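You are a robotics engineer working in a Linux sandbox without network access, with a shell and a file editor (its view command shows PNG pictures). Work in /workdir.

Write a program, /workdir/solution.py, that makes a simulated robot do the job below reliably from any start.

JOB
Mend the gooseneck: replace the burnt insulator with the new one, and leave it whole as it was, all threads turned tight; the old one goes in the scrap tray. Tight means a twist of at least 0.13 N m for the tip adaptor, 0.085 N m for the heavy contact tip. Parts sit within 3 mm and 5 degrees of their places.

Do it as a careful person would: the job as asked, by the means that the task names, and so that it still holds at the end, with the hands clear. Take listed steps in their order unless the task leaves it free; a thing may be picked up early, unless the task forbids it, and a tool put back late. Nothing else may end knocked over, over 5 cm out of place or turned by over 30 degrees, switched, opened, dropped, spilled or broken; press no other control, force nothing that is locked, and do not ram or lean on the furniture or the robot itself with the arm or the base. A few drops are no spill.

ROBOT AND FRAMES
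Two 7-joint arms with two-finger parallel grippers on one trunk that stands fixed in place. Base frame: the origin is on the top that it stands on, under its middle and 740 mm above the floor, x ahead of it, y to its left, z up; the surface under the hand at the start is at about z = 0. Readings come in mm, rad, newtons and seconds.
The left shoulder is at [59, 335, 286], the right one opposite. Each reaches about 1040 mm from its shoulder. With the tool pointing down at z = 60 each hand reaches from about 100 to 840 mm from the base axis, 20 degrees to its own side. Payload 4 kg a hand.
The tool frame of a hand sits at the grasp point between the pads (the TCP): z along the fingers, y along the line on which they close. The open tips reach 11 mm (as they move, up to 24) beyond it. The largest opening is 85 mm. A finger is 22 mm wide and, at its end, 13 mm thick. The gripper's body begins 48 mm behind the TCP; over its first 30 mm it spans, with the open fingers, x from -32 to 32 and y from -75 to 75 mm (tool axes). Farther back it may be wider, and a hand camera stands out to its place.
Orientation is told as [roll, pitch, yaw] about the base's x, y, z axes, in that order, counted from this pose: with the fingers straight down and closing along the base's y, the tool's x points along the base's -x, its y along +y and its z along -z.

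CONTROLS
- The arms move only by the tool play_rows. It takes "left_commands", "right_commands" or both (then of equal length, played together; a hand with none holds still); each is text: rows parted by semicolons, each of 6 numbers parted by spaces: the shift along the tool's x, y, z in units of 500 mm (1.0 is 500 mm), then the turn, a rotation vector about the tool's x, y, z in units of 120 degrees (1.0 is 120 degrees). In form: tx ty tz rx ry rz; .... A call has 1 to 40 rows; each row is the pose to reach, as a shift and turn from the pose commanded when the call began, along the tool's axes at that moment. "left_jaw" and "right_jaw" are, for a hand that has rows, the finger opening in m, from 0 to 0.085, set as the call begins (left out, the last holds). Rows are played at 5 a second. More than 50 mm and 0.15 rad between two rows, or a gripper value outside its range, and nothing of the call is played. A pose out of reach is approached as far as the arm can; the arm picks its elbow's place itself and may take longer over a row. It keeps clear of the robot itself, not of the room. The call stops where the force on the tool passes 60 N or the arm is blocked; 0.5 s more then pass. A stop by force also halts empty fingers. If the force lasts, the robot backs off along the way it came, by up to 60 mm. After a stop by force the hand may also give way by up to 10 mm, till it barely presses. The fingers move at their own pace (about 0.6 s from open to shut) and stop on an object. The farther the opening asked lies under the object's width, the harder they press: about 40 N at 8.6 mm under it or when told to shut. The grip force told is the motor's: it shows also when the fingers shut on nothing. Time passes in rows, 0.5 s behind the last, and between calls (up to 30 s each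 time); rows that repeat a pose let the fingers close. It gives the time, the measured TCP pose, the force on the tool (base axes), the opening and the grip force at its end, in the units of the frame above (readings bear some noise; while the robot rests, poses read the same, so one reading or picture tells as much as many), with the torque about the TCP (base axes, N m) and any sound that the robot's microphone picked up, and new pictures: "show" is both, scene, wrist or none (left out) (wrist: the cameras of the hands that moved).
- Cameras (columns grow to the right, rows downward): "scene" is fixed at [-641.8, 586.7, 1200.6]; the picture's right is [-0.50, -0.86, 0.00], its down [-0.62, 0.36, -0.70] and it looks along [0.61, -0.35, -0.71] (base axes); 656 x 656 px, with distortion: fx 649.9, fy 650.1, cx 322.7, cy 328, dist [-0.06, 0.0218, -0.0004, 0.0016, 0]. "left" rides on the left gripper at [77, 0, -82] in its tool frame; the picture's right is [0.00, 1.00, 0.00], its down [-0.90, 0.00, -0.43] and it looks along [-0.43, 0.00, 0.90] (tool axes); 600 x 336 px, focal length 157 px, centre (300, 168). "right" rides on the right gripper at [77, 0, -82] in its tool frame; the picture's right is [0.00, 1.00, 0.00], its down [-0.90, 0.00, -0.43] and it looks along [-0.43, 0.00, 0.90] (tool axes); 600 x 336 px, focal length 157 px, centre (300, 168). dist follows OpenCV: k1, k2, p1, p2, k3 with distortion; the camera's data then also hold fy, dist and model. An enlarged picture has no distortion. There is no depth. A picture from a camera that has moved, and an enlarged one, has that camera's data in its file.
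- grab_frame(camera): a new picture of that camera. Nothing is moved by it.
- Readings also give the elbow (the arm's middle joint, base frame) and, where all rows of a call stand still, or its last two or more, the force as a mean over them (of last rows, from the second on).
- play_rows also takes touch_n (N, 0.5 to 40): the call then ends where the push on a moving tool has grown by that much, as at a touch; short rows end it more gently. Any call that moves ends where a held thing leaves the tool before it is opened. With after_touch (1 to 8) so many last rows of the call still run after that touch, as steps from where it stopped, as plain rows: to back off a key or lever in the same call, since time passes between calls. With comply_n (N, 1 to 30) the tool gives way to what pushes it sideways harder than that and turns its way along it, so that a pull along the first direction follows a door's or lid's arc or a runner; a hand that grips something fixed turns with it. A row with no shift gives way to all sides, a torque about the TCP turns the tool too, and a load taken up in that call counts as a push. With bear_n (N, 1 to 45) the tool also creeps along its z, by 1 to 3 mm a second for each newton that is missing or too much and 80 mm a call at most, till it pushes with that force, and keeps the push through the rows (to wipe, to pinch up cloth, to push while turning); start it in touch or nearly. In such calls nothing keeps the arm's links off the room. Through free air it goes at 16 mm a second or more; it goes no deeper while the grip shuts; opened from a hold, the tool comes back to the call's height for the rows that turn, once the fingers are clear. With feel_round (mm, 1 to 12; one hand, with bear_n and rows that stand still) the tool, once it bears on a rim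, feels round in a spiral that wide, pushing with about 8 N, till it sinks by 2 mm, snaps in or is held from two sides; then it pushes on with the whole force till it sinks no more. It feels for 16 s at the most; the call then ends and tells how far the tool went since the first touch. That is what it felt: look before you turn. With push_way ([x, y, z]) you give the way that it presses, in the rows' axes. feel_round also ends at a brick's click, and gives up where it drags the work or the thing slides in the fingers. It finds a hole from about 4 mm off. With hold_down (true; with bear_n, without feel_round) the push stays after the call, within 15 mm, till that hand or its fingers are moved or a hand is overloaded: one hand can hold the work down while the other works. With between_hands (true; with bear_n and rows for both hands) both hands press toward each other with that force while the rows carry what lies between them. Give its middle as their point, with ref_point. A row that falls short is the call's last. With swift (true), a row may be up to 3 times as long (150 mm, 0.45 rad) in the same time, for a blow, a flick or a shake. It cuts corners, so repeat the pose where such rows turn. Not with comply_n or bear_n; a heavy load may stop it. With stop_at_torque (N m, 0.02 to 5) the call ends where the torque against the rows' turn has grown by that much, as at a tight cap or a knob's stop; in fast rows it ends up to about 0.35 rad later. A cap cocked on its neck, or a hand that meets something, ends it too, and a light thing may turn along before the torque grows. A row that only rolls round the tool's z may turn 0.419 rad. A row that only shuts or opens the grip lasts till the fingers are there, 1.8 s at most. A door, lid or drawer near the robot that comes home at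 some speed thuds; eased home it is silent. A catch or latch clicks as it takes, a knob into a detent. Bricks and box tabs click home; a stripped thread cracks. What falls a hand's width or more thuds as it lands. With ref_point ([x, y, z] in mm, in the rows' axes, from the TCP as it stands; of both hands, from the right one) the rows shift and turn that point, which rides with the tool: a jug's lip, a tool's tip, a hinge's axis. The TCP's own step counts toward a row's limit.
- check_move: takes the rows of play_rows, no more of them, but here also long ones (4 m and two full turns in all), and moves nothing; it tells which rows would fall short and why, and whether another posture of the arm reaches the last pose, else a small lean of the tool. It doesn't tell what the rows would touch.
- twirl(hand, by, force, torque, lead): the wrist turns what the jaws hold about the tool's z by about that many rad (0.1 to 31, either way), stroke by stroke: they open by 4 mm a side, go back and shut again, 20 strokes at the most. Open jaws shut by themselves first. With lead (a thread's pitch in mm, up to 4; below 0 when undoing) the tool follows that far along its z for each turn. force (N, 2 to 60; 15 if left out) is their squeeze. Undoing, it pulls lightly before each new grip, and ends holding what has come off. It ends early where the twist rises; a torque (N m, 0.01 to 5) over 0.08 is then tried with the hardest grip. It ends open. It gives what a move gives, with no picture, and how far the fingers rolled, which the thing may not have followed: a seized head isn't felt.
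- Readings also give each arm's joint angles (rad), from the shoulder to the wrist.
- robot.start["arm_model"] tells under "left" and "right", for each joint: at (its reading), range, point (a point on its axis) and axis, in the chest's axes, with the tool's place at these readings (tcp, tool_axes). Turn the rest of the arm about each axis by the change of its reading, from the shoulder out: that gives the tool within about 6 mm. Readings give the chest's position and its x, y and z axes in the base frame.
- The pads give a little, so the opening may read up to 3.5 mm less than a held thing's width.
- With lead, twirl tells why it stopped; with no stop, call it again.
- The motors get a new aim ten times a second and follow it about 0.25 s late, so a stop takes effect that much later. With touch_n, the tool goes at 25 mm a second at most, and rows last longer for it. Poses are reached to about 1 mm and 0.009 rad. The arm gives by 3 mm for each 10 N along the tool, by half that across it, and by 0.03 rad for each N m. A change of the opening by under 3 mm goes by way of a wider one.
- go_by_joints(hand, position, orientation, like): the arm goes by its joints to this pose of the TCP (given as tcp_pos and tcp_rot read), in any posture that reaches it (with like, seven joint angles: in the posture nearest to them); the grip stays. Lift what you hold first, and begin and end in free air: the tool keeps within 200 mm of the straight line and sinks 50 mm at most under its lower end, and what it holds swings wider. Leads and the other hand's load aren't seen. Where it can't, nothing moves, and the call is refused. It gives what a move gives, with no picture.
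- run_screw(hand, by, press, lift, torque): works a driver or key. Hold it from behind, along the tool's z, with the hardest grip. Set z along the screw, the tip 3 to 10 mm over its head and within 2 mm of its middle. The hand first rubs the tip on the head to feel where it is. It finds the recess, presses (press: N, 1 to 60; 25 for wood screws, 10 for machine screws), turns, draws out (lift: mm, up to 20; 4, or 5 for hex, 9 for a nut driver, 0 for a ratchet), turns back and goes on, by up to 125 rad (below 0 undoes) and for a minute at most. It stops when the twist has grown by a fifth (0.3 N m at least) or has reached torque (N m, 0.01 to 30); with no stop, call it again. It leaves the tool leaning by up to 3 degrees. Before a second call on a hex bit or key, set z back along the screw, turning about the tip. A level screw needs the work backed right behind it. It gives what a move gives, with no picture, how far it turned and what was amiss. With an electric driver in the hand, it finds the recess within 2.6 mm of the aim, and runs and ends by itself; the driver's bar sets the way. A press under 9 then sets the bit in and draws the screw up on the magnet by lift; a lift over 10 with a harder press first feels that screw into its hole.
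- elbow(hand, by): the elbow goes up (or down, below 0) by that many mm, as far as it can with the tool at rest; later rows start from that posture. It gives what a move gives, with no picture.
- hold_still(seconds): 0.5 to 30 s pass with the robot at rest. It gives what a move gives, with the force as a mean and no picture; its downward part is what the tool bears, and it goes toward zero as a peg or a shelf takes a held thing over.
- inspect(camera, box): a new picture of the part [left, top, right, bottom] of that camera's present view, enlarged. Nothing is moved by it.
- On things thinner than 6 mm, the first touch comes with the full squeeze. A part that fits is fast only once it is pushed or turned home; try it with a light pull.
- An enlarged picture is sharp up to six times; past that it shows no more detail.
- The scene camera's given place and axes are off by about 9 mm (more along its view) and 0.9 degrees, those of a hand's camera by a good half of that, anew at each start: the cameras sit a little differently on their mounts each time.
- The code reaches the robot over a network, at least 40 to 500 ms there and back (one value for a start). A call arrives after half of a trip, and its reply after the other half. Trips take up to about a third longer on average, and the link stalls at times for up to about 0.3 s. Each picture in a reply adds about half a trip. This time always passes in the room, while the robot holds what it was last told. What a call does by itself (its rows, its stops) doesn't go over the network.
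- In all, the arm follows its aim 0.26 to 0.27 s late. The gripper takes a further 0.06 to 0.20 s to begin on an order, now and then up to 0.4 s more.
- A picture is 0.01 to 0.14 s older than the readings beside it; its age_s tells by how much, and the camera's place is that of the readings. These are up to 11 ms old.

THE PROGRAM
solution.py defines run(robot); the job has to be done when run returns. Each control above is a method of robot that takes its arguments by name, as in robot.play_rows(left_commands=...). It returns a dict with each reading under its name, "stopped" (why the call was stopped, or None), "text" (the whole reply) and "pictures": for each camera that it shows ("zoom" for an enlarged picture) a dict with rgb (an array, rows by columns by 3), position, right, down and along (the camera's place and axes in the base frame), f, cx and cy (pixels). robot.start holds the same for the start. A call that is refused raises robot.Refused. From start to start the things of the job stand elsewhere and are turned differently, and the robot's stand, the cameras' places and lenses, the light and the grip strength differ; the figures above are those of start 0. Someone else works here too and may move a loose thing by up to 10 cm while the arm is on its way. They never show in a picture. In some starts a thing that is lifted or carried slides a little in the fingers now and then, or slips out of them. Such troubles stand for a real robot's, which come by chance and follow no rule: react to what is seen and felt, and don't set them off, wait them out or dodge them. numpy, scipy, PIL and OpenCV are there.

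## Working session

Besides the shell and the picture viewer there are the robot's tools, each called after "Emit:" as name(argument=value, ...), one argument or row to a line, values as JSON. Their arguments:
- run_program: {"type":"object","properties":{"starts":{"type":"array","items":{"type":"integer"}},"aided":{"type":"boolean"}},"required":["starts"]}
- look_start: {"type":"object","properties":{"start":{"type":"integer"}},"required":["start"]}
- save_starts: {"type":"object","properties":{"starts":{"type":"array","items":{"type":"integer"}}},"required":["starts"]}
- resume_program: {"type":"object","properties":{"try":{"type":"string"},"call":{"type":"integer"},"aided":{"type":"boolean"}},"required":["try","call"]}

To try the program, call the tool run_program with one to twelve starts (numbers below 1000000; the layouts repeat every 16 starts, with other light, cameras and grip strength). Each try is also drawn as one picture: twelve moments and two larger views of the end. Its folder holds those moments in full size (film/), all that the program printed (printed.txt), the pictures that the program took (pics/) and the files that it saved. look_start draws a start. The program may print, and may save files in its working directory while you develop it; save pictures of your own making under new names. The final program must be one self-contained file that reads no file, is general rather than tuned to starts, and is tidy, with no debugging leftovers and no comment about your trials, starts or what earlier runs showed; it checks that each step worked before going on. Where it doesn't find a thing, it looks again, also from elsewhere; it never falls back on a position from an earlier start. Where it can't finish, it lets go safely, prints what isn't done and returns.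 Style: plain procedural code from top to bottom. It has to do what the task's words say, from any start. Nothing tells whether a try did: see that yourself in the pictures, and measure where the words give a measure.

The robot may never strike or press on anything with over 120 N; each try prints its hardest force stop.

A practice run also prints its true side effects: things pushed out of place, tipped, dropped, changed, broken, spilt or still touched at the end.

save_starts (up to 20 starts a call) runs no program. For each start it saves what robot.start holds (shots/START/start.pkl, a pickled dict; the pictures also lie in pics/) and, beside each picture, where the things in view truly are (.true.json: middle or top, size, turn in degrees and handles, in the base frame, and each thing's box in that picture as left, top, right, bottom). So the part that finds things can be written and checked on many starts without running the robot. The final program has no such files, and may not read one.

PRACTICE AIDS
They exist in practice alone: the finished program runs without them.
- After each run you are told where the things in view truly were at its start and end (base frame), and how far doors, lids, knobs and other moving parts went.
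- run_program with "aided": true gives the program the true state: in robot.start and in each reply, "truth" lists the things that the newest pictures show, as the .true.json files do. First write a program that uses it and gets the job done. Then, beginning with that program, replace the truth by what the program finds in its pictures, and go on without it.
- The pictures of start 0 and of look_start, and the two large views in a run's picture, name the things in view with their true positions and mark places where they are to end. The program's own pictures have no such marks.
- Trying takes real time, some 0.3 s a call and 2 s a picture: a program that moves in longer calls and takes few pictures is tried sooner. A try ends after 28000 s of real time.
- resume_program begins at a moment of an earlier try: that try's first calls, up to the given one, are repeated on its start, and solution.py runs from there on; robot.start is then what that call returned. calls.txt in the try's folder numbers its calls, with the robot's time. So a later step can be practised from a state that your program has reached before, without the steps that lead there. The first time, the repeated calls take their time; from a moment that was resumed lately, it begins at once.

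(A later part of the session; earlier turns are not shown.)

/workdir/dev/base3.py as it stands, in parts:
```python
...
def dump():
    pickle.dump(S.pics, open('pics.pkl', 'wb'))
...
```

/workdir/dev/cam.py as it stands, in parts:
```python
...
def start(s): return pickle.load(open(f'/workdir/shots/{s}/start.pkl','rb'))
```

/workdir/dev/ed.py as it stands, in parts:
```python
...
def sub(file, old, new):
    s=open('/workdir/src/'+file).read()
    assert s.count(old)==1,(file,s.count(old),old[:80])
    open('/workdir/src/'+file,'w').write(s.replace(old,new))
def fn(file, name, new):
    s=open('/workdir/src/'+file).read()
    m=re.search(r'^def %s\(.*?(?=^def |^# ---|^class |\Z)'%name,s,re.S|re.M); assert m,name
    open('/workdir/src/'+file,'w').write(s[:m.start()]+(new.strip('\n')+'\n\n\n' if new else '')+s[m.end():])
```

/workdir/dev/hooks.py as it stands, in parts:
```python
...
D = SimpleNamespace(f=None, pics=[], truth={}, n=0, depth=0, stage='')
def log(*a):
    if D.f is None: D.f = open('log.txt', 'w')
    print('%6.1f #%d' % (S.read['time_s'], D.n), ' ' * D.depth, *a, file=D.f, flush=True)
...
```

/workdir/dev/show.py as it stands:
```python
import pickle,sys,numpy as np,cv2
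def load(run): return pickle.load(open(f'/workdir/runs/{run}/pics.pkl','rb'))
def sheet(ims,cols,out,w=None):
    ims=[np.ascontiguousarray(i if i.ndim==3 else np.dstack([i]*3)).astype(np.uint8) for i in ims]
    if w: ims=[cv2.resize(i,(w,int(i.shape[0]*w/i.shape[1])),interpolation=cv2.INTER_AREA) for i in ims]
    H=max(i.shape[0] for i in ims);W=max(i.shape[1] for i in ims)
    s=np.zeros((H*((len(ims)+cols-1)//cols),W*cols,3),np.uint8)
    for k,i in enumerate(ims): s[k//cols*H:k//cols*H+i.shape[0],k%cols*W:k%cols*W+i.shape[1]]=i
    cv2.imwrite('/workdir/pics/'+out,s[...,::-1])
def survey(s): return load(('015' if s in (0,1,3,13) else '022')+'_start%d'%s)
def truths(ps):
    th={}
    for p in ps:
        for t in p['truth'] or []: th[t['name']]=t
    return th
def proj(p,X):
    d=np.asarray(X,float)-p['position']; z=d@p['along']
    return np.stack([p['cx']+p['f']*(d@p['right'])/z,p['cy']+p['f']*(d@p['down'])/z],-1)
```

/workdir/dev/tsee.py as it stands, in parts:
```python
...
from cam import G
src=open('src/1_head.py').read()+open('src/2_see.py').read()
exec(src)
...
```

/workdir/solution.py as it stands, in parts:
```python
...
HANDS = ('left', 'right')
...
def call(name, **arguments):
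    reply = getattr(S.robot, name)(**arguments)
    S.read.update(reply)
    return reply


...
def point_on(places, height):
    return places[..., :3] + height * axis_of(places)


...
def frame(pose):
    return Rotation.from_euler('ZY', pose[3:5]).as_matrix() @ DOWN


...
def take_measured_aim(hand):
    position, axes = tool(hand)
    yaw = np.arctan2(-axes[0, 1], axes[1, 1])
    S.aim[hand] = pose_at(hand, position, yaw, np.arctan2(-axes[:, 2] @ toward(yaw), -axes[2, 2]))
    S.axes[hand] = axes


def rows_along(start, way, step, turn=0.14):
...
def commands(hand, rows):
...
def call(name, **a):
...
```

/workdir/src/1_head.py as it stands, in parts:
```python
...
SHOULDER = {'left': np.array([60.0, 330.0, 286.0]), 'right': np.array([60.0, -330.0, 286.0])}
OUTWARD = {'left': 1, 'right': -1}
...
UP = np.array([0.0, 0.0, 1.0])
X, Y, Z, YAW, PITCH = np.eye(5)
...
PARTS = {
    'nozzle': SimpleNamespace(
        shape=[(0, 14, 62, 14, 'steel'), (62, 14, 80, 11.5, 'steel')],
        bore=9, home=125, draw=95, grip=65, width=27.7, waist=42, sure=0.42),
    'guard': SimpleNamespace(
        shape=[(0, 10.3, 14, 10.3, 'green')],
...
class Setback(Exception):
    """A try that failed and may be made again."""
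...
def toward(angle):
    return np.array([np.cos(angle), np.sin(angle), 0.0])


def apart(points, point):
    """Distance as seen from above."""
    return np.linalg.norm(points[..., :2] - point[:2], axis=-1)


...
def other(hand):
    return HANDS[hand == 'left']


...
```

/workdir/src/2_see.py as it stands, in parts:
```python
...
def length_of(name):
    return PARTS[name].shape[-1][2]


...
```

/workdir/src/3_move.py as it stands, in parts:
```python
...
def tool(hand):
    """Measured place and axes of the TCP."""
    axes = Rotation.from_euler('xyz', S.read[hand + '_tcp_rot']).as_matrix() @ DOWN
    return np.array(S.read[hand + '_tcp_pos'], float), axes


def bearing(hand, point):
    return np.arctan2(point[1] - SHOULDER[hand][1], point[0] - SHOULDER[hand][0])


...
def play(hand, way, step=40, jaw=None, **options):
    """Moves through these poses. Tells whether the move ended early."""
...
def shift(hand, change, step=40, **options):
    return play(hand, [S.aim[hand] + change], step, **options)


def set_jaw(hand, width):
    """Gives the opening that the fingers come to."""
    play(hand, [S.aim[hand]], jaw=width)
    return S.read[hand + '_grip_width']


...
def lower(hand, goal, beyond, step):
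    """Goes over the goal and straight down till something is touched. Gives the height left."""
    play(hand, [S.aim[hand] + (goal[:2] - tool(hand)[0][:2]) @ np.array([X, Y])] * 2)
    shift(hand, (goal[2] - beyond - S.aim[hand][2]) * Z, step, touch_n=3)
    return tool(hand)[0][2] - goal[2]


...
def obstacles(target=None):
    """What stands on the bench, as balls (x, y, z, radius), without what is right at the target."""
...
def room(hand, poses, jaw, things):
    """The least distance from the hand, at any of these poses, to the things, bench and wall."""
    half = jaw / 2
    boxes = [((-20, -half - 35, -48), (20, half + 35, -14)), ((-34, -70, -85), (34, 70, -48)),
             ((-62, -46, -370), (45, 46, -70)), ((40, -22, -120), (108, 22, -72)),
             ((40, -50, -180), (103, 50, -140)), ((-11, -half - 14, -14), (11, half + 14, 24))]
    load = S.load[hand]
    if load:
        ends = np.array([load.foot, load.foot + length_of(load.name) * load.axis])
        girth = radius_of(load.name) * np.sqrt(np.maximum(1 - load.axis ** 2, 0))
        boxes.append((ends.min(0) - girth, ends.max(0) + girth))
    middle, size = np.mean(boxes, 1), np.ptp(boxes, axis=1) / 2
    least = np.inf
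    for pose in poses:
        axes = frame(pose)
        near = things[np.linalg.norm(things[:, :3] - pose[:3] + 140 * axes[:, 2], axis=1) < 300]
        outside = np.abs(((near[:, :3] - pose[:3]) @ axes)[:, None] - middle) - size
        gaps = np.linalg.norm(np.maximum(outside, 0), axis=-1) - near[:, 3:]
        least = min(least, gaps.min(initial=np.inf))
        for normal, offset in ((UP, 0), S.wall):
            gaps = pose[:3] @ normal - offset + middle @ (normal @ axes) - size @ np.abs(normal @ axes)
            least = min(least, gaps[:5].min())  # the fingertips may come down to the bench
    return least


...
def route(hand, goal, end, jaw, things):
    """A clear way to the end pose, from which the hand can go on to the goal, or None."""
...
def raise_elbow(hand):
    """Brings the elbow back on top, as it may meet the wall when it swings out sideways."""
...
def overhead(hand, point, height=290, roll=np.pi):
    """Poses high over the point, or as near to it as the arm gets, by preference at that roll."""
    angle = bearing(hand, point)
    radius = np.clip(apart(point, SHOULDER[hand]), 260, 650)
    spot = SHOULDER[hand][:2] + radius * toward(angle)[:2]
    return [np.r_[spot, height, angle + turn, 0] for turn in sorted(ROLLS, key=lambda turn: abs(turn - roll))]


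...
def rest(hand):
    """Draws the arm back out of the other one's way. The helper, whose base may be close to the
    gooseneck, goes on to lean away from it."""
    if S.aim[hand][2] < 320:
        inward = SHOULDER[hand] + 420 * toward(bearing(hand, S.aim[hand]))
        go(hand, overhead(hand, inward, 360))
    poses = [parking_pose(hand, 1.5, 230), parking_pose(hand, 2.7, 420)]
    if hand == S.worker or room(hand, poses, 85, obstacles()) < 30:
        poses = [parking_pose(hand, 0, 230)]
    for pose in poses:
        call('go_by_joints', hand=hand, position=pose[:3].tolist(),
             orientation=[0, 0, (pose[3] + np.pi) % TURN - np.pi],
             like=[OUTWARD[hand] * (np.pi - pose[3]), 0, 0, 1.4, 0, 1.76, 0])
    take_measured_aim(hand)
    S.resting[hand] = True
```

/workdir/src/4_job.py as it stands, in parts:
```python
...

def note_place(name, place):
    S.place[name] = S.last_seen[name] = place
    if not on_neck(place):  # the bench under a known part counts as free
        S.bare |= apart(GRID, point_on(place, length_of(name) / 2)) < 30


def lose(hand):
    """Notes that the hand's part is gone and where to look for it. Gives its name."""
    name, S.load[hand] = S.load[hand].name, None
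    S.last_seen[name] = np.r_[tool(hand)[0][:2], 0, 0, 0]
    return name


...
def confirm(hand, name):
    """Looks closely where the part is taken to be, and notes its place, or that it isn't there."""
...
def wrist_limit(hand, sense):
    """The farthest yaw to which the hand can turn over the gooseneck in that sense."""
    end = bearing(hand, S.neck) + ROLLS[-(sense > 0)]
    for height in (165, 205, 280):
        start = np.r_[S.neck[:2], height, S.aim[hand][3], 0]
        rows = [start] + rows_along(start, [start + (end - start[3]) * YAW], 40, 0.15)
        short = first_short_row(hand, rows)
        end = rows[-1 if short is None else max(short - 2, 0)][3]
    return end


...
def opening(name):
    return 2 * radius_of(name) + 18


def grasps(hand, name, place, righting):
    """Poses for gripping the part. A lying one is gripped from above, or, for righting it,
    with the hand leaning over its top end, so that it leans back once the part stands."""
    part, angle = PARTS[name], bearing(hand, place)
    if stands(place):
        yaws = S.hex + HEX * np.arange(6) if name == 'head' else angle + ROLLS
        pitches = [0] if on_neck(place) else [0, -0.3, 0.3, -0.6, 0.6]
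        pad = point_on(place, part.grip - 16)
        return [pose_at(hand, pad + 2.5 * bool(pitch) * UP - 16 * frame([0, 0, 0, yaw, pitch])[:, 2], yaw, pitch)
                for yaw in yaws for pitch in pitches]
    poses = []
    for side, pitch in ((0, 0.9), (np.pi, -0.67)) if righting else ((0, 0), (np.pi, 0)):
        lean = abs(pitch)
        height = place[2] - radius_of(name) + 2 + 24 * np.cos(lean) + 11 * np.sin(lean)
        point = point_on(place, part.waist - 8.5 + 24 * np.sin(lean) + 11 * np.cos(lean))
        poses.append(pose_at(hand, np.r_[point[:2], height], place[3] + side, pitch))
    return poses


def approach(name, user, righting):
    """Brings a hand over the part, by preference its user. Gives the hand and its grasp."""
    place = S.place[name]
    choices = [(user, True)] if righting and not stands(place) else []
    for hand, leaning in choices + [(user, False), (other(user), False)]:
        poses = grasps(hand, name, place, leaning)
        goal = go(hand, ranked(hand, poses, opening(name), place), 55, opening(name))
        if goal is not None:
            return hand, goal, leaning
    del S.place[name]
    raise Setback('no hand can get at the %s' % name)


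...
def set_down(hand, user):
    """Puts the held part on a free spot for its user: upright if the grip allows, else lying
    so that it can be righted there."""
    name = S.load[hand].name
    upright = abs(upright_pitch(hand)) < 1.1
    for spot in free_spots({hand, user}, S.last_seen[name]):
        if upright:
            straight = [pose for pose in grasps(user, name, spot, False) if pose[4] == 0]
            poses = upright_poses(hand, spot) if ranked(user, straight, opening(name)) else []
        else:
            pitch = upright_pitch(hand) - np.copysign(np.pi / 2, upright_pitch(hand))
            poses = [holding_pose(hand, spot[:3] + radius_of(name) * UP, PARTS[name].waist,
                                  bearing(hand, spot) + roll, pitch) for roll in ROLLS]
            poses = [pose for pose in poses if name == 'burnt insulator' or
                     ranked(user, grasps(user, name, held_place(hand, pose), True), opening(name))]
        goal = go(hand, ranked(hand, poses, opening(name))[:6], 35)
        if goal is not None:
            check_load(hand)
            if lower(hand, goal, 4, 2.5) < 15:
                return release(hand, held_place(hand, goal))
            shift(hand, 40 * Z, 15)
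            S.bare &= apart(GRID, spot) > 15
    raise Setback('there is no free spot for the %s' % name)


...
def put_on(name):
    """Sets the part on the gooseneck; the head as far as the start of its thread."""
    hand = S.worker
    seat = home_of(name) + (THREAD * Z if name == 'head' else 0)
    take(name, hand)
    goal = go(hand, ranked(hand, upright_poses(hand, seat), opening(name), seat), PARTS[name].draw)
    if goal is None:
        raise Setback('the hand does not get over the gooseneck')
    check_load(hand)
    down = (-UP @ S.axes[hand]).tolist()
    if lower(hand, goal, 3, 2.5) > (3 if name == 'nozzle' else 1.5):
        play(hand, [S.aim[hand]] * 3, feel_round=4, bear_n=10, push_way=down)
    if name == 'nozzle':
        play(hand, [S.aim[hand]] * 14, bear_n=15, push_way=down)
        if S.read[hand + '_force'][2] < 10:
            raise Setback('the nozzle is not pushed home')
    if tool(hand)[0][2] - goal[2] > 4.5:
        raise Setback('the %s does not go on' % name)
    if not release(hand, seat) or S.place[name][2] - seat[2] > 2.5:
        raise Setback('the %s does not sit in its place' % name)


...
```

```bash
cd /workdir; awk '/take_off nozzle/{p=1} p' runs/027_start2/log.txt | grep -v "\. check" | head -n 48 | cut -c1-175; echo; grep -B9 -A1 "SETBACK" runs/027_start0/log.txt | cut -c1-400
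```

```text
  55.9 #46  > take_off nozzle
  55.9 #46   > grab nozzle left True
  61.6 #48     . l [ 157.8 -156.1  244.9] [ 0.   -0.   -2.76] F [-0.1, 0.1, 0.3] Mz -0.02 w 46.2 e27 {'left_jaw': 0.046} 
  61.6 #48    = go left [14] 55 46 -> [ 157.65 -155.8   190.      3.53    0.  ]
  61.6 #49    = refine _ nozzle _ [1] 1.0 -> 0.88 mid [ 157.65 -155.8   164.75] [0. 0.] T([158.0, -155.0, 165.0] tilt 0 yaw 90.0 @49)
  62.7 #50    . l [ 157.8 -156.1  244.8] [ 0.   -0.   -2.76] F [0.6, 0.1, -0.2] Mz 0.02 w 46.2 e27  
  63.7 #51     . l [ 157.8 -156.1  244.8] [ 0.   -0.   -2.76] F [-0.1, -0.2, -0.3] Mz 0.01 w 46.2 e27  
  67.2 #52     . l [ 157.5 -156.1  190.6] [ 0.   -0.   -2.76] F [-0.1, 0.2, -0.7] Mz 0.01 w 46.2 e34 {'touch_n': 3} 
  67.2 #52    = lower left [ 157.65 -155.8   190.      3.53    0.  ] 0 4 -> 0.6
  68.4 #53    . l [ 157.3 -155.3  190.5] [ 0.   -0.   -2.76] F [-1.2, 2.1, 0.4] Mz -0.02 w 27.6 e33 {'left_jaw': 0.0} 
  71.1 #54    . l [ 158.  -155.8  285. ] [ 0.   -0.   -2.76] F [0.5, 0.1, -1.9] Mz -0.01 w 24.8 e31  ['heard: pop']
  71.1 #54   > set_down left left
  74.2 #56     . l [259.9 -80.8  99.1] [ 0.   -0.   -2.85] F [1.1, 0.5, -1.6] Mz 0.01 w 24.8 e38  
  74.2 #56    = go left [6] 35 -> [259.8  -80.06  65.5    3.43   0.  ]
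  75.2 #57     . l [259.  -80.2  99.9] [ 0.    0.   -2.85] F [-0.8, 0.3, -2.3] Mz 0.0 w 24.8 e38  
  77.2 #58     . l [260.8 -80.2  95.3] [ 0.    0.   -2.85] F [-1.1, 3.2, 12.3] Mz -0.01 w 23.8 e37 {'touch_n': 3} ['TOUCH']
  77.2 #58    = lower left [259.8  -80.06  65.5    3.43   0.  ] 4 2.5 -> 29.8
  78.4 #59    . l [259.6 -79.6 129.7] [ 0.    0.   -2.85] F [-0.6, 0.4, -1.8] Mz 0.0 w 23.8 e36  
  81.7 #61     . l [266.7 -44.1  95.4] [ 0.   -0.   -1.76] F [0.1, 0.2, 1.4] Mz 0.03 w 23.8 e75  
  81.7 #61    = go left [4] 35 -> [264.96 -45.2   65.5    4.53   0.  ]
  82.7 #62     . l [263.9 -45.6  95.5] [ 0.    0.   -1.76] F [0.0, 0.2, 0.4] Mz 0.0 w 23.8 e74  
  83.7 #63     . l [263.9 -45.6  95.5] [ 0.    0.   -1.76] F [-0.1, 0.1, -0.1] Mz -0.01 w 23.8 e76 {'touch_n': 3} ['TOUCH']
  83.7 #63    = lower left [264.96 -45.2   65.5    4.53   0.  ] 4 2.5 -> 30.0
  85.0 #64    . l [263.2 -46.3 134.6] [ 0.   -0.   -1.76] F [-0.3, 0.7, -1.2] Mz 0.0 w 23.8 e73  
  86.3 #65     . l [263.5 -46.3 134.2] [ 0.   -0.   -1.76] F [-1.1, 0.2, -1.3] Mz 0.0 w 23.8 e48 {'hand': 'left', 'by': 9.282161076016791} 
  89.0 #67     . l [ 273.2 -270.3   98.7] [ 0.   -0.   -1.91] F [-0.1, -0.1, -2.3] Mz -0.02 w 23.8 e41  
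  89.0 #67    = go left [6] 35 -> [ 274.93 -270.19   65.5     4.37    0.  ]
  90.1 #68     . l [ 276.5 -270.2   99.3] [ 0.   -0.   -1.91] F [-0.3, -0.6, -1.4] Mz 0.02 w 23.8 e38  
  91.5 #69     . l [ 276.1 -270.2   95.4] [ 0.   -0.   -1.91] F [0.4, 0.1, -0.5] Mz -0.02 w 23.8 e39 {'touch_n': 3} ['TOUCH']
  91.5 #69    = lower left [ 274.93 -270.19   65.5     4.37    0.  ] 4 2.5 -> 29.9
  92.8 #70    . l [ 276.6 -269.8  135.5] [ 0.   -0.   -1.91] F [0.6, 0.2, -0.6] Mz 0.0 w 23.8 e39  
  96.0 #72     . l [250.   -9.4  99.8] [-0.    0.01 -1.39] F [0.0, -0.4, -0.7] Mz -0.01 w 23.8 e60  
  96.0 #72    = go left [6] 35 -> [250.04 -10.2   65.5    4.89   0.  ]
  97.1 #73     . l [250.4 -11.2  99.7] [-0.    0.01 -1.39] F [-0.6, 0.2, -1.5] Mz 0.0 w 23.8 e61  
  98.5 #74     . l [250.5 -10.6  95.6] [-0.    0.   -1.39] F [0.3, -0.9, 0.1] Mz 0.03 w 23.8 e64 {'touch_n': 3} ['TOUCH']
  98.5 #74    = lower left [250.04 -10.2   65.5    4.89   0.  ] 4 2.5 -> 30.1
  99.7 #75    . l [250.5 -10.6 135.8] [ 0.    0.   -1.39] F [0.6, 0.7, -0.8] Mz 0.01 w 23.8 e56  
 102.9 #77     . l [283.7 -67.6 159.7] [-0.   -0.   -2.71] F [-0.2, 0.0, 0.6] Mz 0.01 w 0.0 e14  ['stopped in row 13 (left hand): the held thing left the tool; the commanded p
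 102.9 #77     TROUBLE drop
 102.9 #77     SETBACK the nozzle slipped out of the fingers
 102.9 #77  > back_off
 104.3 #78   . l [283.8 -67.6 159.7] [ 0.   -0.   -2.71] F [-0.7, 0.9, -0.3] Mz -0.01 w 46.5 e13 {'left_jaw': np.float64(0.046)} 
 106.0 #79   . l [282.8 -66.7 229.1] [ 0.   -0.   -2.71] F [0.8, -0.5, -0.3] Mz 0.0 w 46.5 e11  
 106.0 #79  > take_off nozzle
 106.0 #79   > grab nozzle left True
 106.0 #79    > search nozzle
 110.1 #81      . l [283.1 -66.5 289.9] [0.  0.  2.1] F [0.2, 0.3, 0.6] Mz -0.02 w 85.2 e-24 {'left_jaw': 0.085} 
 110.1 #81     = go left [17] -> [283.7  -67.6  290.     2.09   0.  ]

 451.4 #245    . r [-73.2 155.1  64.9] [-0.    0.    0.46] F [-0.4, 0.2, 0.1] Mz -0.01 w 27.2 e58 {'right_jaw': 0.0} 
 453.0 #246    . r [-74.3 155.4 100.3] [0.   0.   0.46] F [0.3, 0.8, -0.6] Mz -0.01 w 27.2 e59  
 455.9 #248    . r [ 40.8 155.3 284.3] [-0.   -0.    0.57] F [0.1, -0.2, -1.3] Mz -0.03 w 27.2 e48  
 455.9 #248   = go right [13] 95 -> [ 41.76 154.55 189.9    6.86  -0.  ]
 456.9 #249    . r [ 41.7 154.7 284.6] [-0.   -0.    0.57] F [-0.5, 0.0, -1.4] Mz 0.0 w 27.2 e50  
 464.9 #250    . r [ 42.2 155.2 198.9] [ 0.   -0.    0.57] F [0.0, 1.9, -1.8] Mz 0.0 w 26.6 e53 {'touch_n': 3} ['heard: snap', 'TOUCH']
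 464.9 #250   = lower right [ 41.76 154.55 189.9    6.86  -0.  ] 3 2.5 -> 9.0
 482.1 #251   . r [ 42.  155.1 197.8] [ 0.   -0.    0.58] F [-1.3, 4.0, 5.6] Mz -0.02 w 26.6 e58 {'feel_round': 4, 'bear_n': 10} ['the right tool went since the first touch: [0.0, -0.1, -1.1]']
 485.5 #252   . r [ 41.9 155.1 197.8] [ 0.   -0.01  0.58] F [-1.1, 0.9, 12.7] Mz -0.01 w 26.6 e58 {'bear_n': 15} 
 485.5 #252   SETBACK the nozzle does not go on
 485.5 #252  > back_off
```

```bash
cd /workdir && awk '/put_on new/{p=1} p' runs/027_start11/log.txt | head -n 22 | sed -E 's/row [0-9, ]+\(/(/' | cut -c1-200; python3 dev/rv.py 027_start2 55 90
```

```text
 274.6 #151  > put_on new insulator
 274.6 #151   > grab new insulator left True
 274.6 #152     . check left hand would fall short: (row 10: joint 4 at its end (1 is at the shoulder); short by 8.0 mm and 0.07 rad; no clear posture reache
 274.6 #153     . check left hand would fall short: (row 9: joint 4 at its end (1 is at the shoulder); short by 8.0 mm and 0.07 rad; no clear posture 
 274.6 #154     . check left hand would fall short: (row 12: joint 4 at its end (1 is at the shoulder); short by 10.0 mm and 0.087 rad; no clear posture reac
 274.6 #155     . check left hand would fall short: (row 10: joint 4 at its end (1 is at the shoulder); short by 7.0 mm and 0.035
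 274.6 #155    = go left [3] 55 39.0 -> None
 274.6 #155    = go right [0] 55 39.0 -> None
 274.6 #155    SETBACK no hand can get at the new insulator
 274.6 #155  > back_off
 277.4 #156   . l [ 436.2 -395.9   86.1] [-0.   -0.6  -1.43] F [-0.7, -0.2, 0.4] Mz 0.01 w 45.9 e6 {'left_jaw': np.float64(0.046)} 
 279.1 #157   . l [ 434.  -396.8  156.6] [-0.   -0.6  -1.43] F [0.1, -0.2, 0.5] Mz -0.01 w 45.9 e13  
 279.1 #157  > put_on new insulator
 279.1 #157   > grab new insulator left True
 279.1 #157    > search new insulator
 279.1 #158      . check left hand would fall short: (row 9: joint 4 at its end (1 is at the shoulder); short by 13.0 mm and 0.122 rad; another posture of the 
 279.1 #159      . check left hand would fall short: (row 9: joint 4 at its end (1 is at the shoulder); short by 14.0 mm and 0.14 rad; another posture of the a
 279.1 #160      . check left hand would fall short: (row 11: joint 4 at its end (1 is at the shoulder); short by 9.0 mm and 0.105 rad; another posture of the arm reaches the
 279.1 #161      . check left hand would fall short: (row 11: joint 4 at its end (1 is at the shoulder); short by 8.0 mm and 0.105 rad; another posture of the arm reaches the
 279.1 #162      . check left hand would fall short: (row 8: joint 4 at its end (1 is at the shoulder); short by 4.0 mm and 0.052 rad; another posture of the arm re
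 279.1 #163      . check left hand would fall short: (row 8: joint 4 at its end (1 is at the shoulder); short by 5.0 mm and 0.052 rad; another posture of the arm re
 279.1 #164      . check left hand would fall short: (row 10: joint 4 at its end (1 is at the shoulder); short by 5.0 mm and 0.052 rad; another posture of
3 [(336, 600, 3), (336, 600, 3), (336, 600, 3)]
```

View /workdir/pics/v.png

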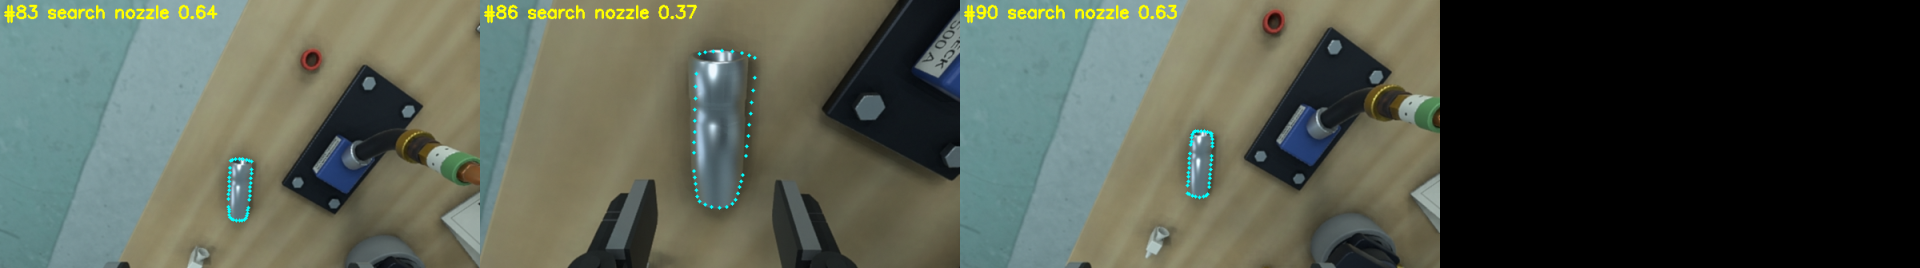

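```bash
cd /workdir && python3 - <<'E'
exec(open('dev/ed.py').read())
sub('1_head.py',"draw=95, grip=65, width=27.7, waist=42, sure=0.42","draw=120, grip=48, width=27.7, waist=42, sure=0.33")
sub('1_head.py',"TIGHT =","SLIDE = 20  # how far a carried part is allowed for to hang lower than it was gripped\nTIGHT =")
sub('3_move.py',"boxes.append((ends.min(0) - girth, ends.max(0) + girth))","boxes.append((ends.min(0) - girth, ends.max(0) + girth + SLIDE * UP))")
fn('3_move.py','go','''
def travel(hand, goals, above=0, jaw=None):
    raise_elbow(hand)
    things, width = obstacles(), max(jaw or 0, S.read[hand + '_grip_width'])
    for goal in goals[:20]:
        way = abs(goal[3] - S.aim[hand][3]) < 4.7 and route(hand, goal, goal + above * Z, width, things)
        if way:
            S.resting[hand] = False
            if not play(hand, way, jaw=jaw):
                return goal
    return None


def retreat(hand):
    """Brings a low hand high up and to half its reach, from where it gets on most easily."""
    angle = bearing(hand, S.aim[hand])
    poses = [np.r_[SHOULDER[hand][:2] + 420 * toward(angle + turn)[:2], 360, yaw + turn, 0]
             for turn in (0.3 * OUTWARD[hand], 0) for yaw in (angle + np.pi, S.aim[hand][3])]
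    return S.aim[hand][2] < 340 and travel(hand, poses) is not None


def go(hand, goals, above=0, jaw=None):
    """Brings the hand, clear of all things, that far above the first of the goals that it can get
    to. Gives that goal, or None."""
    if not goals:
        return None
    if not S.resting[other(hand)]:
        rest(other(hand))
    goal = travel(hand, goals, above, jaw)
    return travel(hand, goals, above, jaw) if goal is None and retreat(hand) else goal
''')
sub('3_move.py',"""    if S.aim[hand][2] < 320:
        inward = SHOULDER[hand] + 420 * toward(bearing(hand, S.aim[hand]))
        go(hand, overhead(hand, inward, 360))
""","""    retreat(hand)
""")
sub('4_job.py','''def grasps(''','''def hover_height(name):
    return max(55, length_of(name) + 40 - PARTS[name].grip)


def overlap(name):
    """How far the fingers reach down the standing part, and so how far it can slide in them."""
    return length_of(name) + 24 - PARTS[name].grip


def grasps(''')
sub('4_job.py',"place), 55, opening(name))","place), hover_height(name), opening(name))")
sub('4_job.py',"""    note_place(name, place)
    play(hand, [S.aim[hand] + 55 * Z] * 2, 15)
    return confirm(hand, name)""","""    note_place(name, place)
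    play(hand, [S.aim[hand] + hover_height(name) * Z] * 2, 15)
    return confirm(hand, name)""")
sub('4_job.py',"opening(name))[:6], 35)","opening(name))[:6], 25 + SLIDE)")
sub('4_job.py',"if lower(hand, goal, 4, 2.5) < 15:","if lower(hand, goal, 12, 2.5) < overlap(name):")
sub('4_job.py',"""    if tool(hand)[0][2] - goal[2] > 4.5:
""","""    if tool(hand)[0][2] - goal[2] > (2.5 if name == 'head' else overlap(name) - 2):
""")
sub('4_job.py',"for height in (165, 205, 280):","for height in (165, 205, 290):")
E
cat > dev/drop.py <<'E'

# ---- fault injection (practice only): opens the fingers in the middle of a carry
LAY = {}
import glob as _glob
_FAULTS = FAULTS
_begin = begin
def begin(robot):
    _begin(robot)
    key = tuple(np.round(robot.start['left_tcp_pos'][:2], -1))
    best = min(STARTS, key=lambda k: np.linalg.norm(np.r_[robot.start['left_tcp_pos'], robot.start['right_tcp_pos']] - STARTS[k]))
    D.faults = list(_FAULTS.get(best, [])); D.carries = {}
    log('layout', best, D.faults)
_travel = travel
def travel(hand, goals, above=0, jaw=None):
    goal = _travel(hand, goals, above, jaw)
    load = S.load[hand]
    if load and goal is not None:
        kind = 'neck' if apart(goal, S.neck) < 30 else 'bench'
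        if (load.name, kind) in D.faults:
            D.faults.remove((load.name, kind)); log('INJECT drop', load.name, kind)
            if kind == 'neck': shift(hand, 45 * np.r_[toward(S.neck[2] + 4.0), 0, 0], 20)
            else: shift(hand, 30 * Z, 20)
            load_, S.load[hand] = load, None
            play(hand, [S.aim[hand] + 0.25 * PITCH])
            set_jaw(hand, 45); set_jaw(hand, 0)
            S.load[hand] = load_
            raise Setback('the %s slipped out of the fingers' % lose(hand))
    return goal
E
python3 - <<'E'
import pickle,numpy as np
S={k:[*pickle.load(open('/workdir/shots/%d/start.pkl'%k,'rb'))['left_tcp_pos'],*pickle.load(open('/workdir/shots/%d/start.pkl'%k,'rb'))['right_tcp_pos']] for k in range(16)}
open('/workdir/dev/starts.py','w').write('\nSTARTS = %r\n'%S)
A=np.array(list(S.values())); print(np.sort(np.linalg.norm(A[:,None]-A,axis=2),axis=1)[:,1].round())
E
cat > /tmp/f.py <<'E'
FAULTS = {2: [('nozzle','bench'),('guard','bench')], 12: [('head','bench'),('burnt insulator','bench')], 13: [('new insulator','neck'),('head','neck')], 15: [('guard','neck'),('nozzle','neck')]}
E
./mk.sh dev dev/starts.py /tmp/f.py dev/drop.py
```

```text
[123.  47.  99. 117.  54.  68.  78.  81.  78.  54. 117.  76. 196.  47.
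  77. 122.]
```

Emit:
run_program(
  starts=[11,2,12,13,15],
  aided=true,
)

```text
start 11: the program ran to its end; ended at 392 s after 363 calls; force stops 0; side effects: none; picture: runs/028_start11/film.png
truly, at the start (base frame, mm): insulator middle [137.0, -255.0, 8.0], turned -146.0 degrees; heavy contact tip middle [203.0, -285.0, 182.0], turned -45.0 degrees; push-on nozzle middle [203.0, -285.0, 165.0], turned -45.0 degrees; scrap top [435.0, -405.0, 4.0], turned -6.0 degrees; leaflet middle [309.0, 54.0, 133.0], turned -30.0 degrees; inlet guide middle [337.0, -547.0, 20.0], turned -47.0 degrees; grooved drive roll middle [493.0, -221.0, 10.0], turned -51.0 degrees
truly, at the end (base frame, mm): insulator middle [137.0, -255.0, 8.0], turned -146.0 degrees; gas diffuser middle [313.0, -241.0, 32.0], turned -47.0 degrees; spatter guard middle [196.0, -90.0, 7.0], turned -81.0 degrees; tip adaptor middle [313.0, -241.0, 20.0], turned -47.0 degrees; heavy contact tip middle [313.0, -241.0, 52.0], turned -46.0 degrees; push-on nozzle middle [240.0, -175.0, 40.0], turned -38.0 degrees; burnt insulator middle [438.0, -413.0, 12.0], turned 10.0 degrees; scrap top [435.0, -405.0, 4.0], turned -6.0 degrees; leaflet middle [309.0, 54.0, 133.0], turned -30.0 degrees
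Setback: no hand can get at the new insulator
Setback: no hand can get at the new insulator
Setback: no hand can get at the new insulator
Setback: no hand can get at the new insulator
Setback: no hand can get at the new insulator
Setback: no hand can get at the new insulator
Setback: no hand can get at the new insulator
Not done: put on the new insulator; set in the adaptor with diffuser and tip; turn the threads tight; put on the spatter guard; push on the nozzle.

start 2: the program ran to its end; ended at 157 s after 122 calls; force stops 0; side effects: none; picture: runs/028_start2/film.png
truly, at the start (base frame, mm): insulator middle [258.0, -177.0, 8.0], turned -85.0 degrees; push-on nozzle middle [158.0, -155.0, 165.0], turned 90.0 degrees
truly, at the end (base frame, mm): insulator middle [258.0, -177.0, 8.0], turned -85.0 degrees; gas diffuser middle [158.0, -155.0, 162.0], turned 90.0 degrees; spatter guard middle [158.0, -155.0, 178.0], turned 90.0 degrees; tip adaptor middle [158.0, -155.0, 150.0], turned 90.0 degrees; heavy contact tip middle [158.0, -155.0, 182.0], turned 90.0 degrees; push-on nozzle middle [310.0, -61.0, 14.0], turned 109.0 degrees; burnt insulator middle [158.0, -155.0, 133.0], turned 90.0 degrees; scrap top [47.0, 164.0, 4.0], turned 75.0 degrees; scrap tray middle [47.0, 164.0, 13.0], turned 75.0 degrees; inlet guide middle [248.0, 125.0, 20.0], turned 88.0 degrees
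Setback: the nozzle slipped out of the fingers
Setback: no hand can get at the nozzle
Setback: no hand can get at the nozzle
Setback: no hand can get at the nozzle
Setback: no hand can get at the nozzle
Setback: no hand can get at the nozzle
Setback: no hand can get at the nozzle
Not done: take off the nozzle; take off the spatter guard; loosen the tip adaptor; unscrew the adaptor with diffuser and tip; put the burnt insulator in the scrap tray; put on the new insulator; set in the adaptor with diffuser and tip; turn the threads tight; put on the spatter guard; push on the nozzle.

start 12: the program ran to its end; ended at 282 s after 174 calls; force stops 0; side effects: none; picture: runs/028_start12/film.png
truly, at the start (base frame, mm): insulator middle [308.0, -80.0, 8.0], turned 30.0 degrees; heavy contact tip middle [158.0, -155.0, 182.0], turned 90.0 degrees; push-on nozzle middle [158.0, -155.0, 165.0], turned 90.0 degrees; scrap top [51.0, 172.0, 4.0], turned 110.0 degrees; inlet guide middle [248.0, 125.0, 20.0], turned 88.0 degrees
truly, at the end (base frame, mm): insulator middle [308.0, -80.0, 8.0], turned 30.0 degrees; gas diffuser middle [256.0, -263.0, 9.0], turned 36.0 degrees; spatter guard middle [246.0, -6.0, 7.0], turned 88.0 degrees; tip adaptor middle [264.0, -272.0, 10.0], turned 36.0 degrees; heavy contact tip middle [243.0, -247.0, 9.0], turned 36.0 degrees; push-on nozzle middle [262.0, -196.0, 40.0], turned 99.0 degrees; burnt insulator middle [158.0, -155.0, 133.0], turned 90.0 degrees; scrap top [51.0, 172.0, 4.0], turned 110.0 degrees; scrap tray middle [51.0, 172.0, 13.0], turned 110.0 degrees; inlet guide middle [248.0, 125.0, 20.0], turned 88.0 degrees
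Setback: the head slipped out of the fingers
Setback: no hand can get at the head
Setback: no hand can get at the head
Setback: no hand can get at the head
Setback: no hand can get at the head
Setback: no hand can get at the head
Setback: no hand can get at the head
Not done: unscrew the adaptor with diffuser and tip; put the burnt insulator in the scrap tray; put on the new insulator; set in the adaptor with diffuser and tip; turn the threads tight; put on the spatter guard; push on the nozzle.

start 13: the program ran to its end; ended at 954 s after 1677 calls; force stops 0; side effects: tr insulator on the floor; picture: runs/028_start13/film.png
truly, at the start (base frame, mm): insulator middle [241.0, -220.0, 8.0], turned 135.0 degrees; heavy contact tip middle [203.0, -285.0, 182.0], turned -45.0 degrees; push-on nozzle middle [203.0, -285.0, 165.0], turned -45.0 degrees; scrap top [424.0, -359.0, 4.0], turned -40.0 degrees; leaflet middle [251.0, 27.0, 133.0], turned -42.0 degrees; inlet guide middle [337.0, -547.0, 20.0], turned -47.0 degrees; grooved drive roll middle [493.0, -221.0, 10.0], turned -51.0 degrees; scrap tray middle [424.0, -359.0, 13.0], turned -40.0 degrees
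truly, at the end (base frame, mm): gas diffuser middle [-74.0, -157.0, 32.0], turned -66.0 degrees; spatter guard middle [383.0, -242.0, 7.0], turned -47.0 degrees; heavy contact tip middle [-74.0, -157.0, 52.0], turned -65.0 degrees; push-on nozzle middle [197.0, -136.0, 40.0], turned -82.0 degrees; burnt insulator middle [427.0, -358.0, 12.0], turned -10.0 degrees; scrap top [424.0, -359.0, 4.0], turned -40.0 degrees; leaflet middle [249.0, 28.0, 133.0], turned -41.0 degrees
Setback: the new insulator slipped out of the fingers
Setback: the new insulator is not to be seen
Setback: the new insulator is not to be seen
Setback: the new insulator is not to be seen
Setback: the new insulator is not to be seen
Setback: the new insulator is not to be seen
Setback: the new insulator is not to be seen
Not done: put on the new insulator; set in the adaptor with diffuser and tip; turn the threads tight; put on the spatter guard; push on the nozzle.

start 15: the program ran to its end; ended at 925 s after 1203 calls; force stops 0; side effects: tr guard on the floor; picture: runs/028_start15/film.png
truly, at the start (base frame, mm): insulator middle [195.0, 49.0, 8.0], turned 13.0 degrees; push-on nozzle middle [92.0, 105.0, 165.0], turned -90.0 degrees; scrap top [100.0, -129.0, 4.0], turned 97.0 degrees; leaflet middle [290.0, 414.0, 133.0], turned -90.0 degrees; grooved drive roll middle [342.0, -55.0, 10.0], turned -96.0 degrees
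truly, at the end (base frame, mm): insulator middle [92.0, 105.0, 133.0], turned 8.0 degrees; gas diffuser middle [92.0, 105.0, 162.0], turned -66.0 degrees; tip adaptor middle [92.0, 105.0, 150.0], turned -66.0 degrees; heavy contact tip middle [92.0, 105.0, 182.0], turned -86.0 degrees; push-on nozzle middle [266.0, 116.0, 40.0], turned -171.0 degrees; burnt insulator middle [95.0, -127.0, 12.0], turned -16.0 degrees; scrap top [100.0, -129.0, 4.0], turned 97.0 degrees; inlet guide middle [2.0, -175.0, 20.0], turned -92.0 degrees; scrap tray middle [100.0, -129.0, 13.0], turned 97.0 degrees
Setback: the guard slipped out of the fingers
Setback: the guard is not to be seen
Setback: the guard is not to be seen
Setback: the guard is not to be seen
Setback: the guard is not to be seen
Setback: the guard is not to be seen
Setback: the guard is not to be seen
Not done: put on the spatter guard; push on the nozzle.
```

```bash
cd /workdir; cat > dev/lc <<'E'
#!/bin/sh
# lc RUN startpattern nlines : with moves and checks
awk "/$2/{p=1} p" /workdir/runs/$1/log.txt | sed -E 's/would fall short: row [0-9, ]+\(/(/; s/\(1 is at the shoulder\)//; s/ +/ /g' | head -n $3 | cut -c1-${4:-170}
E
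chmod +x dev/lc; dev/lc 028_start11 "put_on new" 16; echo; dev/lc 028_start2 INJECT 22; echo;  dev/lc 028_start12 INJECT 22 | tail -n 12
```

```text
 280.9 #150 > put_on new insulator
 280.9 #150 > grab new insulator left True
 280.9 #151 . check left hand (row 10: joint 4 at its end ; short by 8.0 mm and 0.07 rad; no clear posture reache
 280.9 #152 . check left hand (row 9: joint 4 at its end ; short by 8.0 mm and 0.07 rad; no clear posture reac
 280.9 #153 . check left hand (row 12: joint 4 at its end ; short by 10.0 mm and 0.087 rad; no clear posture reac
 280.9 #154 . check left hand (row 10: joint 4 at its end ; short by 6.0 mm and 0.035
 288.0 #156 . l [355.3 31.5 360. ] [ 0. -0. 2.35] F [-0.8, -0.7, -0.9] Mz 0.01 w 38.9 e-12 
 288.0 #157 . check left hand (row 24: the arm would meet the robot's body; short by 10.0 mm and 0.052 rad; no clear posture reaches the last pose from here; it does with
 288.0 #158 . check left hand (row 24: the arm would meet the robot's body; short by 10.0 mm and 0.052 rad; no clear posture reaches the last pose from here; it does with
 288.0 #159 . check left hand (row 31: the arm would meet the other arm; short by 30.0 mm and 0.017 rad; no clear posture reaches the last pose from here; it does with th
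 288.0 #160 . check left hand (row 31: the arm would meet the other arm; short by 14.0 mm and 0.0 rad; no clear posture reaches the last pose from here; it does with the 
 288.0 #161 . check left hand (row 14: the arm would meet the robot's body; short by 6.0 mm and 0.0 rad; no clear posture reaches the last pose from here; it does with th
 288.0 #162 . check left hand (row 13: the arm would meet the other arm; short by 3.0 mm and 0.0 rad; no clear posture reaches the last pose from here; it does with the t
 288.0 #163 . check left hand (row 25: the arm would meet the other arm; short by 4.0 mm and 0.0 rad; no clear posture reaches the last pose from here; it does with the t
 288.0 #164 . check left hand (row 26: the arm would meet the other arm; short by 13.0 mm and 0.0 rad; no clear posture reaches the last pose from here; it does with the 
 288.0 #165 . check left hand (row 24: the arm would meet the robot's body; short by 9.0 mm and 0.052 rad; no clear posture reaches the last pose from here; it does with 

 74.7 #56 INJECT drop nozzle bench
 75.8 #57 . l [259.8 -80.4 120.5] [ 0. 0. -2.85] F [0.0, -0.8, -1.1] Mz 0.02 w 27.5 e38 
 76.8 #58 . l [259.8 -80.3 121.9] [ 0. 0.25 -2.85] F [-0.3, -1.7, -0.5] Mz -0.04 w 27.5 e63 
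 78.0 #59 . l [260.2 -80.3 121.9] [ 0. 0.25 -2.85] F [-0.2, 0.0, 0.7] Mz 0.02 w 44.9 e63 {'left_jaw': 0.045} 
 79.3 #60 . l [260.2 -80.3 121.8] [ 0. 0.25 -2.85] F [0.9, 0.4, 0.0] Mz -0.01 w 0.0 e63 {'left_jaw': 0.0} 
 79.3 #60 SETBACK the nozzle slipped out of the fingers
 79.3 #60 > back_off
 80.5 #61 . l [260.2 -80.3 121.8] [ 0. 0.25 -2.85] F [0.3, -0.2, -0.3] Mz 0.02 w 46.7 e63 {'left_jaw': np.float64(0.046)} 
 82.2 #62 . l [260.5 -79.5 191.6] [ 0. 0.25 -2.85] F [-0.4, 0.0, -1.0] Mz 0.01 w 46.7 e56 
 82.2 #62 > take_off nozzle
 82.2 #62 > grab nozzle left True
 82.2 #62 > search nozzle
 86.1 #64 . l [260.2 -80.4 290.2] [ 0. -0. 2.04] F [-0.7, -0.6, -0.1] Mz 0.01 w 85.2 e5 {'left_jaw': 0.085} 
 86.1 #64 = go left [17] -> [260.2 -80.3 290. 2.03 0. ]
 86.1 #66 = refine _ nozzle _ [2] 2.5 -> 0.45 mid [284.7 -84.05 40. ] [0. 0.] T([310.0, -61.0, 14.0] tilt 90 yaw 109.0 @66)
 86.1 #66 = refine _ nozzle _ [3] 2.5 -> 0.54 mid [308.45 -61.55 14. ] [3.45 1.57] T([310.0, -61.0, 14.0] tilt 90 yaw 109.0 @66)
 86.1 #66 = refine _ nozzle _ [1] 2.5 -> 0.12 mid [ 157.42 -155.89 170.75] [0. 0.] T([310.0, -61.0, 14.0] tilt 90 yaw 109.0 @66)
 86.1 #66 = go left [0] 72 46 -> None
 94.0 #68 . l [303.4 -63.5 97.4] [-0. -0. -2.83] F [1.1, 0.2, -0.5] Mz 0.05 w 46.2 e61 {'left_jaw': 0.046} 
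 94.0 #68 = go left [2] 72 46 -> [304.16 -62.89 26. 3.45 0. ]
 94.0 #69 = refine _ nozzle _ [3] 1.0 -> 0.25 mid [307.33 -57.8 14. ] [3.52 1.57] T([310.0, -61.0, 14.0] tilt 90 yaw 109.0 @69)
 94.0 #69 > search nozzle

 231.7 #135 > grab head left True
 231.7 #135 > search head
 234.2 #137 . l [ 277.9 -280.9 290.2] [-0. 0.01 1.92] F [-0.8, 1.0, 0.0] Mz 0.01 w 85.2 e-15 {'left_jaw': 0.085} 
 234.2 #137 = go left [17] -> [ 278.34 -282.23 290. 1.92 0. ]
 234.2 #139 = refine _ head _ [2] 2.5 -> 0.34 mid [ 244.75 -254.45 52.5 ] [0. 0.] T([243.0, -247.0, 9.0] tilt 91 yaw 36.0 @139)
 234.2 #139 = refine _ head _ [3] 2.5 -> 0.78 mid [ 241.92 -247.16 9.2 ] [2.26 1.57] T([243.0, -247.0, 9.0] tilt 91 yaw 36.0 @139)
 234.2 #139 = refine _ head _ [1] 2.5 -> 0.00 mid [ 157. -154.56 174. ] [0. 0.] T([243.0, -247.0, 9.0] tilt 91 yaw 36.0 @139)
 234.2 #139 = go left [0] 55 36.4 -> None
 234.2 #139 = go left [0] 55 36.4 -> None
 234.2 #139 = go right [0] 55 36.4 -> None
 234.2 #139 SETBACK no hand can get at the head
 234.2 #139 > back_off
```

```bash
cd /workdir && grep -n -B8 -A2 "left the tool" runs/017_start12/log.txt | cut -c1-200 | head -30; grep -l "left the tool" runs/*/log.txt runs/*/printed.txt 2>/dev/null
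```

```text
4-16.9 settle [ 158.3 -154.7  246.3] err [0.4 0.7 1.3] [-2. -3. -1.] F [-0.2, 0.2, 0.3] M [0.04, -0.01, 0.0] w 50.4 []
5-17.9 settle [ 157.2 -155.5  244.9] err [-0.4  0.2 -0.1] [-2. -3. -1.] F [0.2, -0.5, 0.2] M [0.02, 0.01, 0.02] w 50.4 []
6-18.9 settle [ 158.2 -154.7  245.4] err [-0.2  0.5  0.4] [-2. -3. -1.] F [-0.9, -0.3, 0.5] M [0.03, 0.0, 0.02] w 50.4 []
7-18.9 window 166 [ 22.92 340.91]
8-20.4 down [ 159.1 -154.   189.5] err [ 0.7  1.2 -0.5] [-2. -3. -1.] F [0.4, -0.3, -0.2] M [0.03, -0.01, -0.01] w 50.4 []
9-21.6 jaw [ 159.3 -154.3  189.8] err [ 0.9  0.9 -0.2] [-4. -4. -1.] F [0.4, -0.9, 0.0] M [0.0, -0.01, 0.0] w 27.3 []
10-22.9 pull [ 158.8 -154.3  205.2] err [0.4 0.9 0.2] [-4. -4. -1.] F [0.0, 0.6, -0.4] M [0.01, -0.02, -0.01] w 27.3 ['heard: pop']
11-24.7 lift [ 158.3 -154.1  284.5] err [-0.1  1.1 -0.5] [1. 0. 1.] F [-0.1, 0.6, -0.9] M [0.0, 0.0, 0.0] w 27.3 []
12:27.0 over [ 250.3 -258.4  213.1] err [  0.3   1.6 138.1] [10.  3. -3.] F [-0.5, -0.5, -2.9] M [0.01, 0.02, -0.02] w 0.1 ['heard: thud', 'stopped in row 9 (left hand): the held thing left the tool; 
13:27.0 TROUBLE stopped in row 9 (left hand): the held thing left the tool; the commanded pose is now the measured one
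14-27.0    T insulator [308.0, -80.0, 8.0] 30.0 0; gas diffuser [158.0, -155.0, 162.0] 90.0 0; spatter guard [157.0, -155.0, 178.0] 90.0 0; tip adaptor [158.0, -155.0, 150.0] 90.0 0; heavy contact tip
15-28.6    T insulator [308.0, -80.0, 8.0] 30.0 0; gas diffuser [158.0, -155.0, 162.0] 90.0 0; spatter guard [157.0, -155.0, 178.0] 90.0 0; tip adaptor [158.0, -155.0, 150.0] 90.0 0; heavy contact tip
runs/017_start12/log.txt
runs/027_start2/log.txt
runs/017_start12/printed.txt
```

```bash
cd /workdir && grep -E "find_leaflet|find_tray|find_goose" runs/028_start11/log.txt | cut -c1-140; grep -m2 "body" runs/028_start11/log.txt | tail -1 | cut -c1-400; cat > /tmp/x1.py <<'E'

def run(robot):
    import pickle
    S.robot, S.read = robot, dict(robot.start)
    S.aim, S.axes, S.load = {}, {}, dict.fromkeys(HANDS)
    h = 'left'; take_measured_aim(h)
    place = np.array([137., -255, 0, 0, 0]); out = []
    for roll in np.arange(0.2, 6.2, 0.25):
        for pitch in (0, -0.15, 0.15, -0.3, 0.3, -0.45, 0.45, -0.6, 0.6):
            yaw = bearing(h, place) + roll
            pad = point_on(place, 10.5)
            pose = np.r_[pad + 2.5 * bool(pitch) * UP - 16 * frame([0, 0, 0, yaw, pitch])[:, 2], yaw, pitch]
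            mid = np.r_[170, -150, 300, pose[3:]]
            rows = rows_along(S.aim[h], [mid], 100, 0.5) + [pose - 150 * np.r_[frame(pose)[:, 2], 0, 0], pose + 55 * Z, pose]
            t = call('check_move', **commands(h, rows))['text']
            out.append((roll, pitch, pose, len(rows), t))
    pickle.dump(out, open('chk.pkl', 'wb'))
E
cat src/*.py /tmp/x1.py > solution.py
```

```text
  23.1 #18   = find_gooseneck [6] -> [ 200.  -280.     5.5] T([203.0, -285.0, 165.0] tilt 0 yaw -45.0 @18)
  62.7 #41   = find_gooseneck [9] [ 200.  -280.     5.5] -> [ 200.   -285.      5.52] T([203.0, -285.0, 165.0] tilt 0 yaw -45.0 @41)
  62.7 #47   = find_tray [9] -> [ 435. -405.    0.] T([435.0, -405.0, 13.0] tilt 0 yaw -6.0 @41)
  62.7 #47   = find_leaflet [9] -> [250.   -20.     5.73] T([309.0, 54.0, 133.0] tilt 0 yaw -30.0 @41)
 288.0 #158     . check left hand would fall short: row 24, 25, 26 (row 24: the arm would meet the robot's body; short by 10.0 mm and 0.052 rad; no clear posture reaches the last pose from here; it does with the tool turned 
```

Emit:
resume_program(
  try="028_start11",
  call=156,
)

```text
start 11: the program ran to its end; ended at 336 s after 216 calls; force stops 0; side effects: none; picture: runs/029_start11/film.png
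truly, at the start (base frame, mm): insulator middle [137.0, -255.0, 8.0], turned -146.0 degrees; heavy contact tip middle [203.0, -285.0, 182.0], turned -45.0 degrees; push-on nozzle middle [203.0, -285.0, 165.0], turned -45.0 degrees; scrap top [435.0, -405.0, 4.0], turned -6.0 degrees; leaflet middle [309.0, 54.0, 133.0], turned -30.0 degrees; inlet guide middle [337.0, -547.0, 20.0], turned -47.0 degrees; grooved drive roll middle [493.0, -221.0, 10.0], turned -51.0 degrees
truly, at the end (base frame, mm): insulator middle [137.0, -255.0, 8.0], turned -146.0 degrees; gas diffuser middle [313.0, -241.0, 32.0], turned -47.0 degrees; spatter guard middle [196.0, -91.0, 7.0], turned -81.0 degrees; tip adaptor middle [313.0, -241.0, 20.0], turned -47.0 degrees; heavy contact tip middle [313.0, -241.0, 52.0], turned -45.0 degrees; push-on nozzle middle [240.0, -175.0, 40.0], turned -38.0 degrees; burnt insulator middle [438.0, -414.0, 12.0], turned 10.0 degrees; scrap top [435.0, -405.0, 4.0], turned -6.0 degrees; leaflet middle [309.0, 54.0, 133.0], turned -30.0 degrees
```

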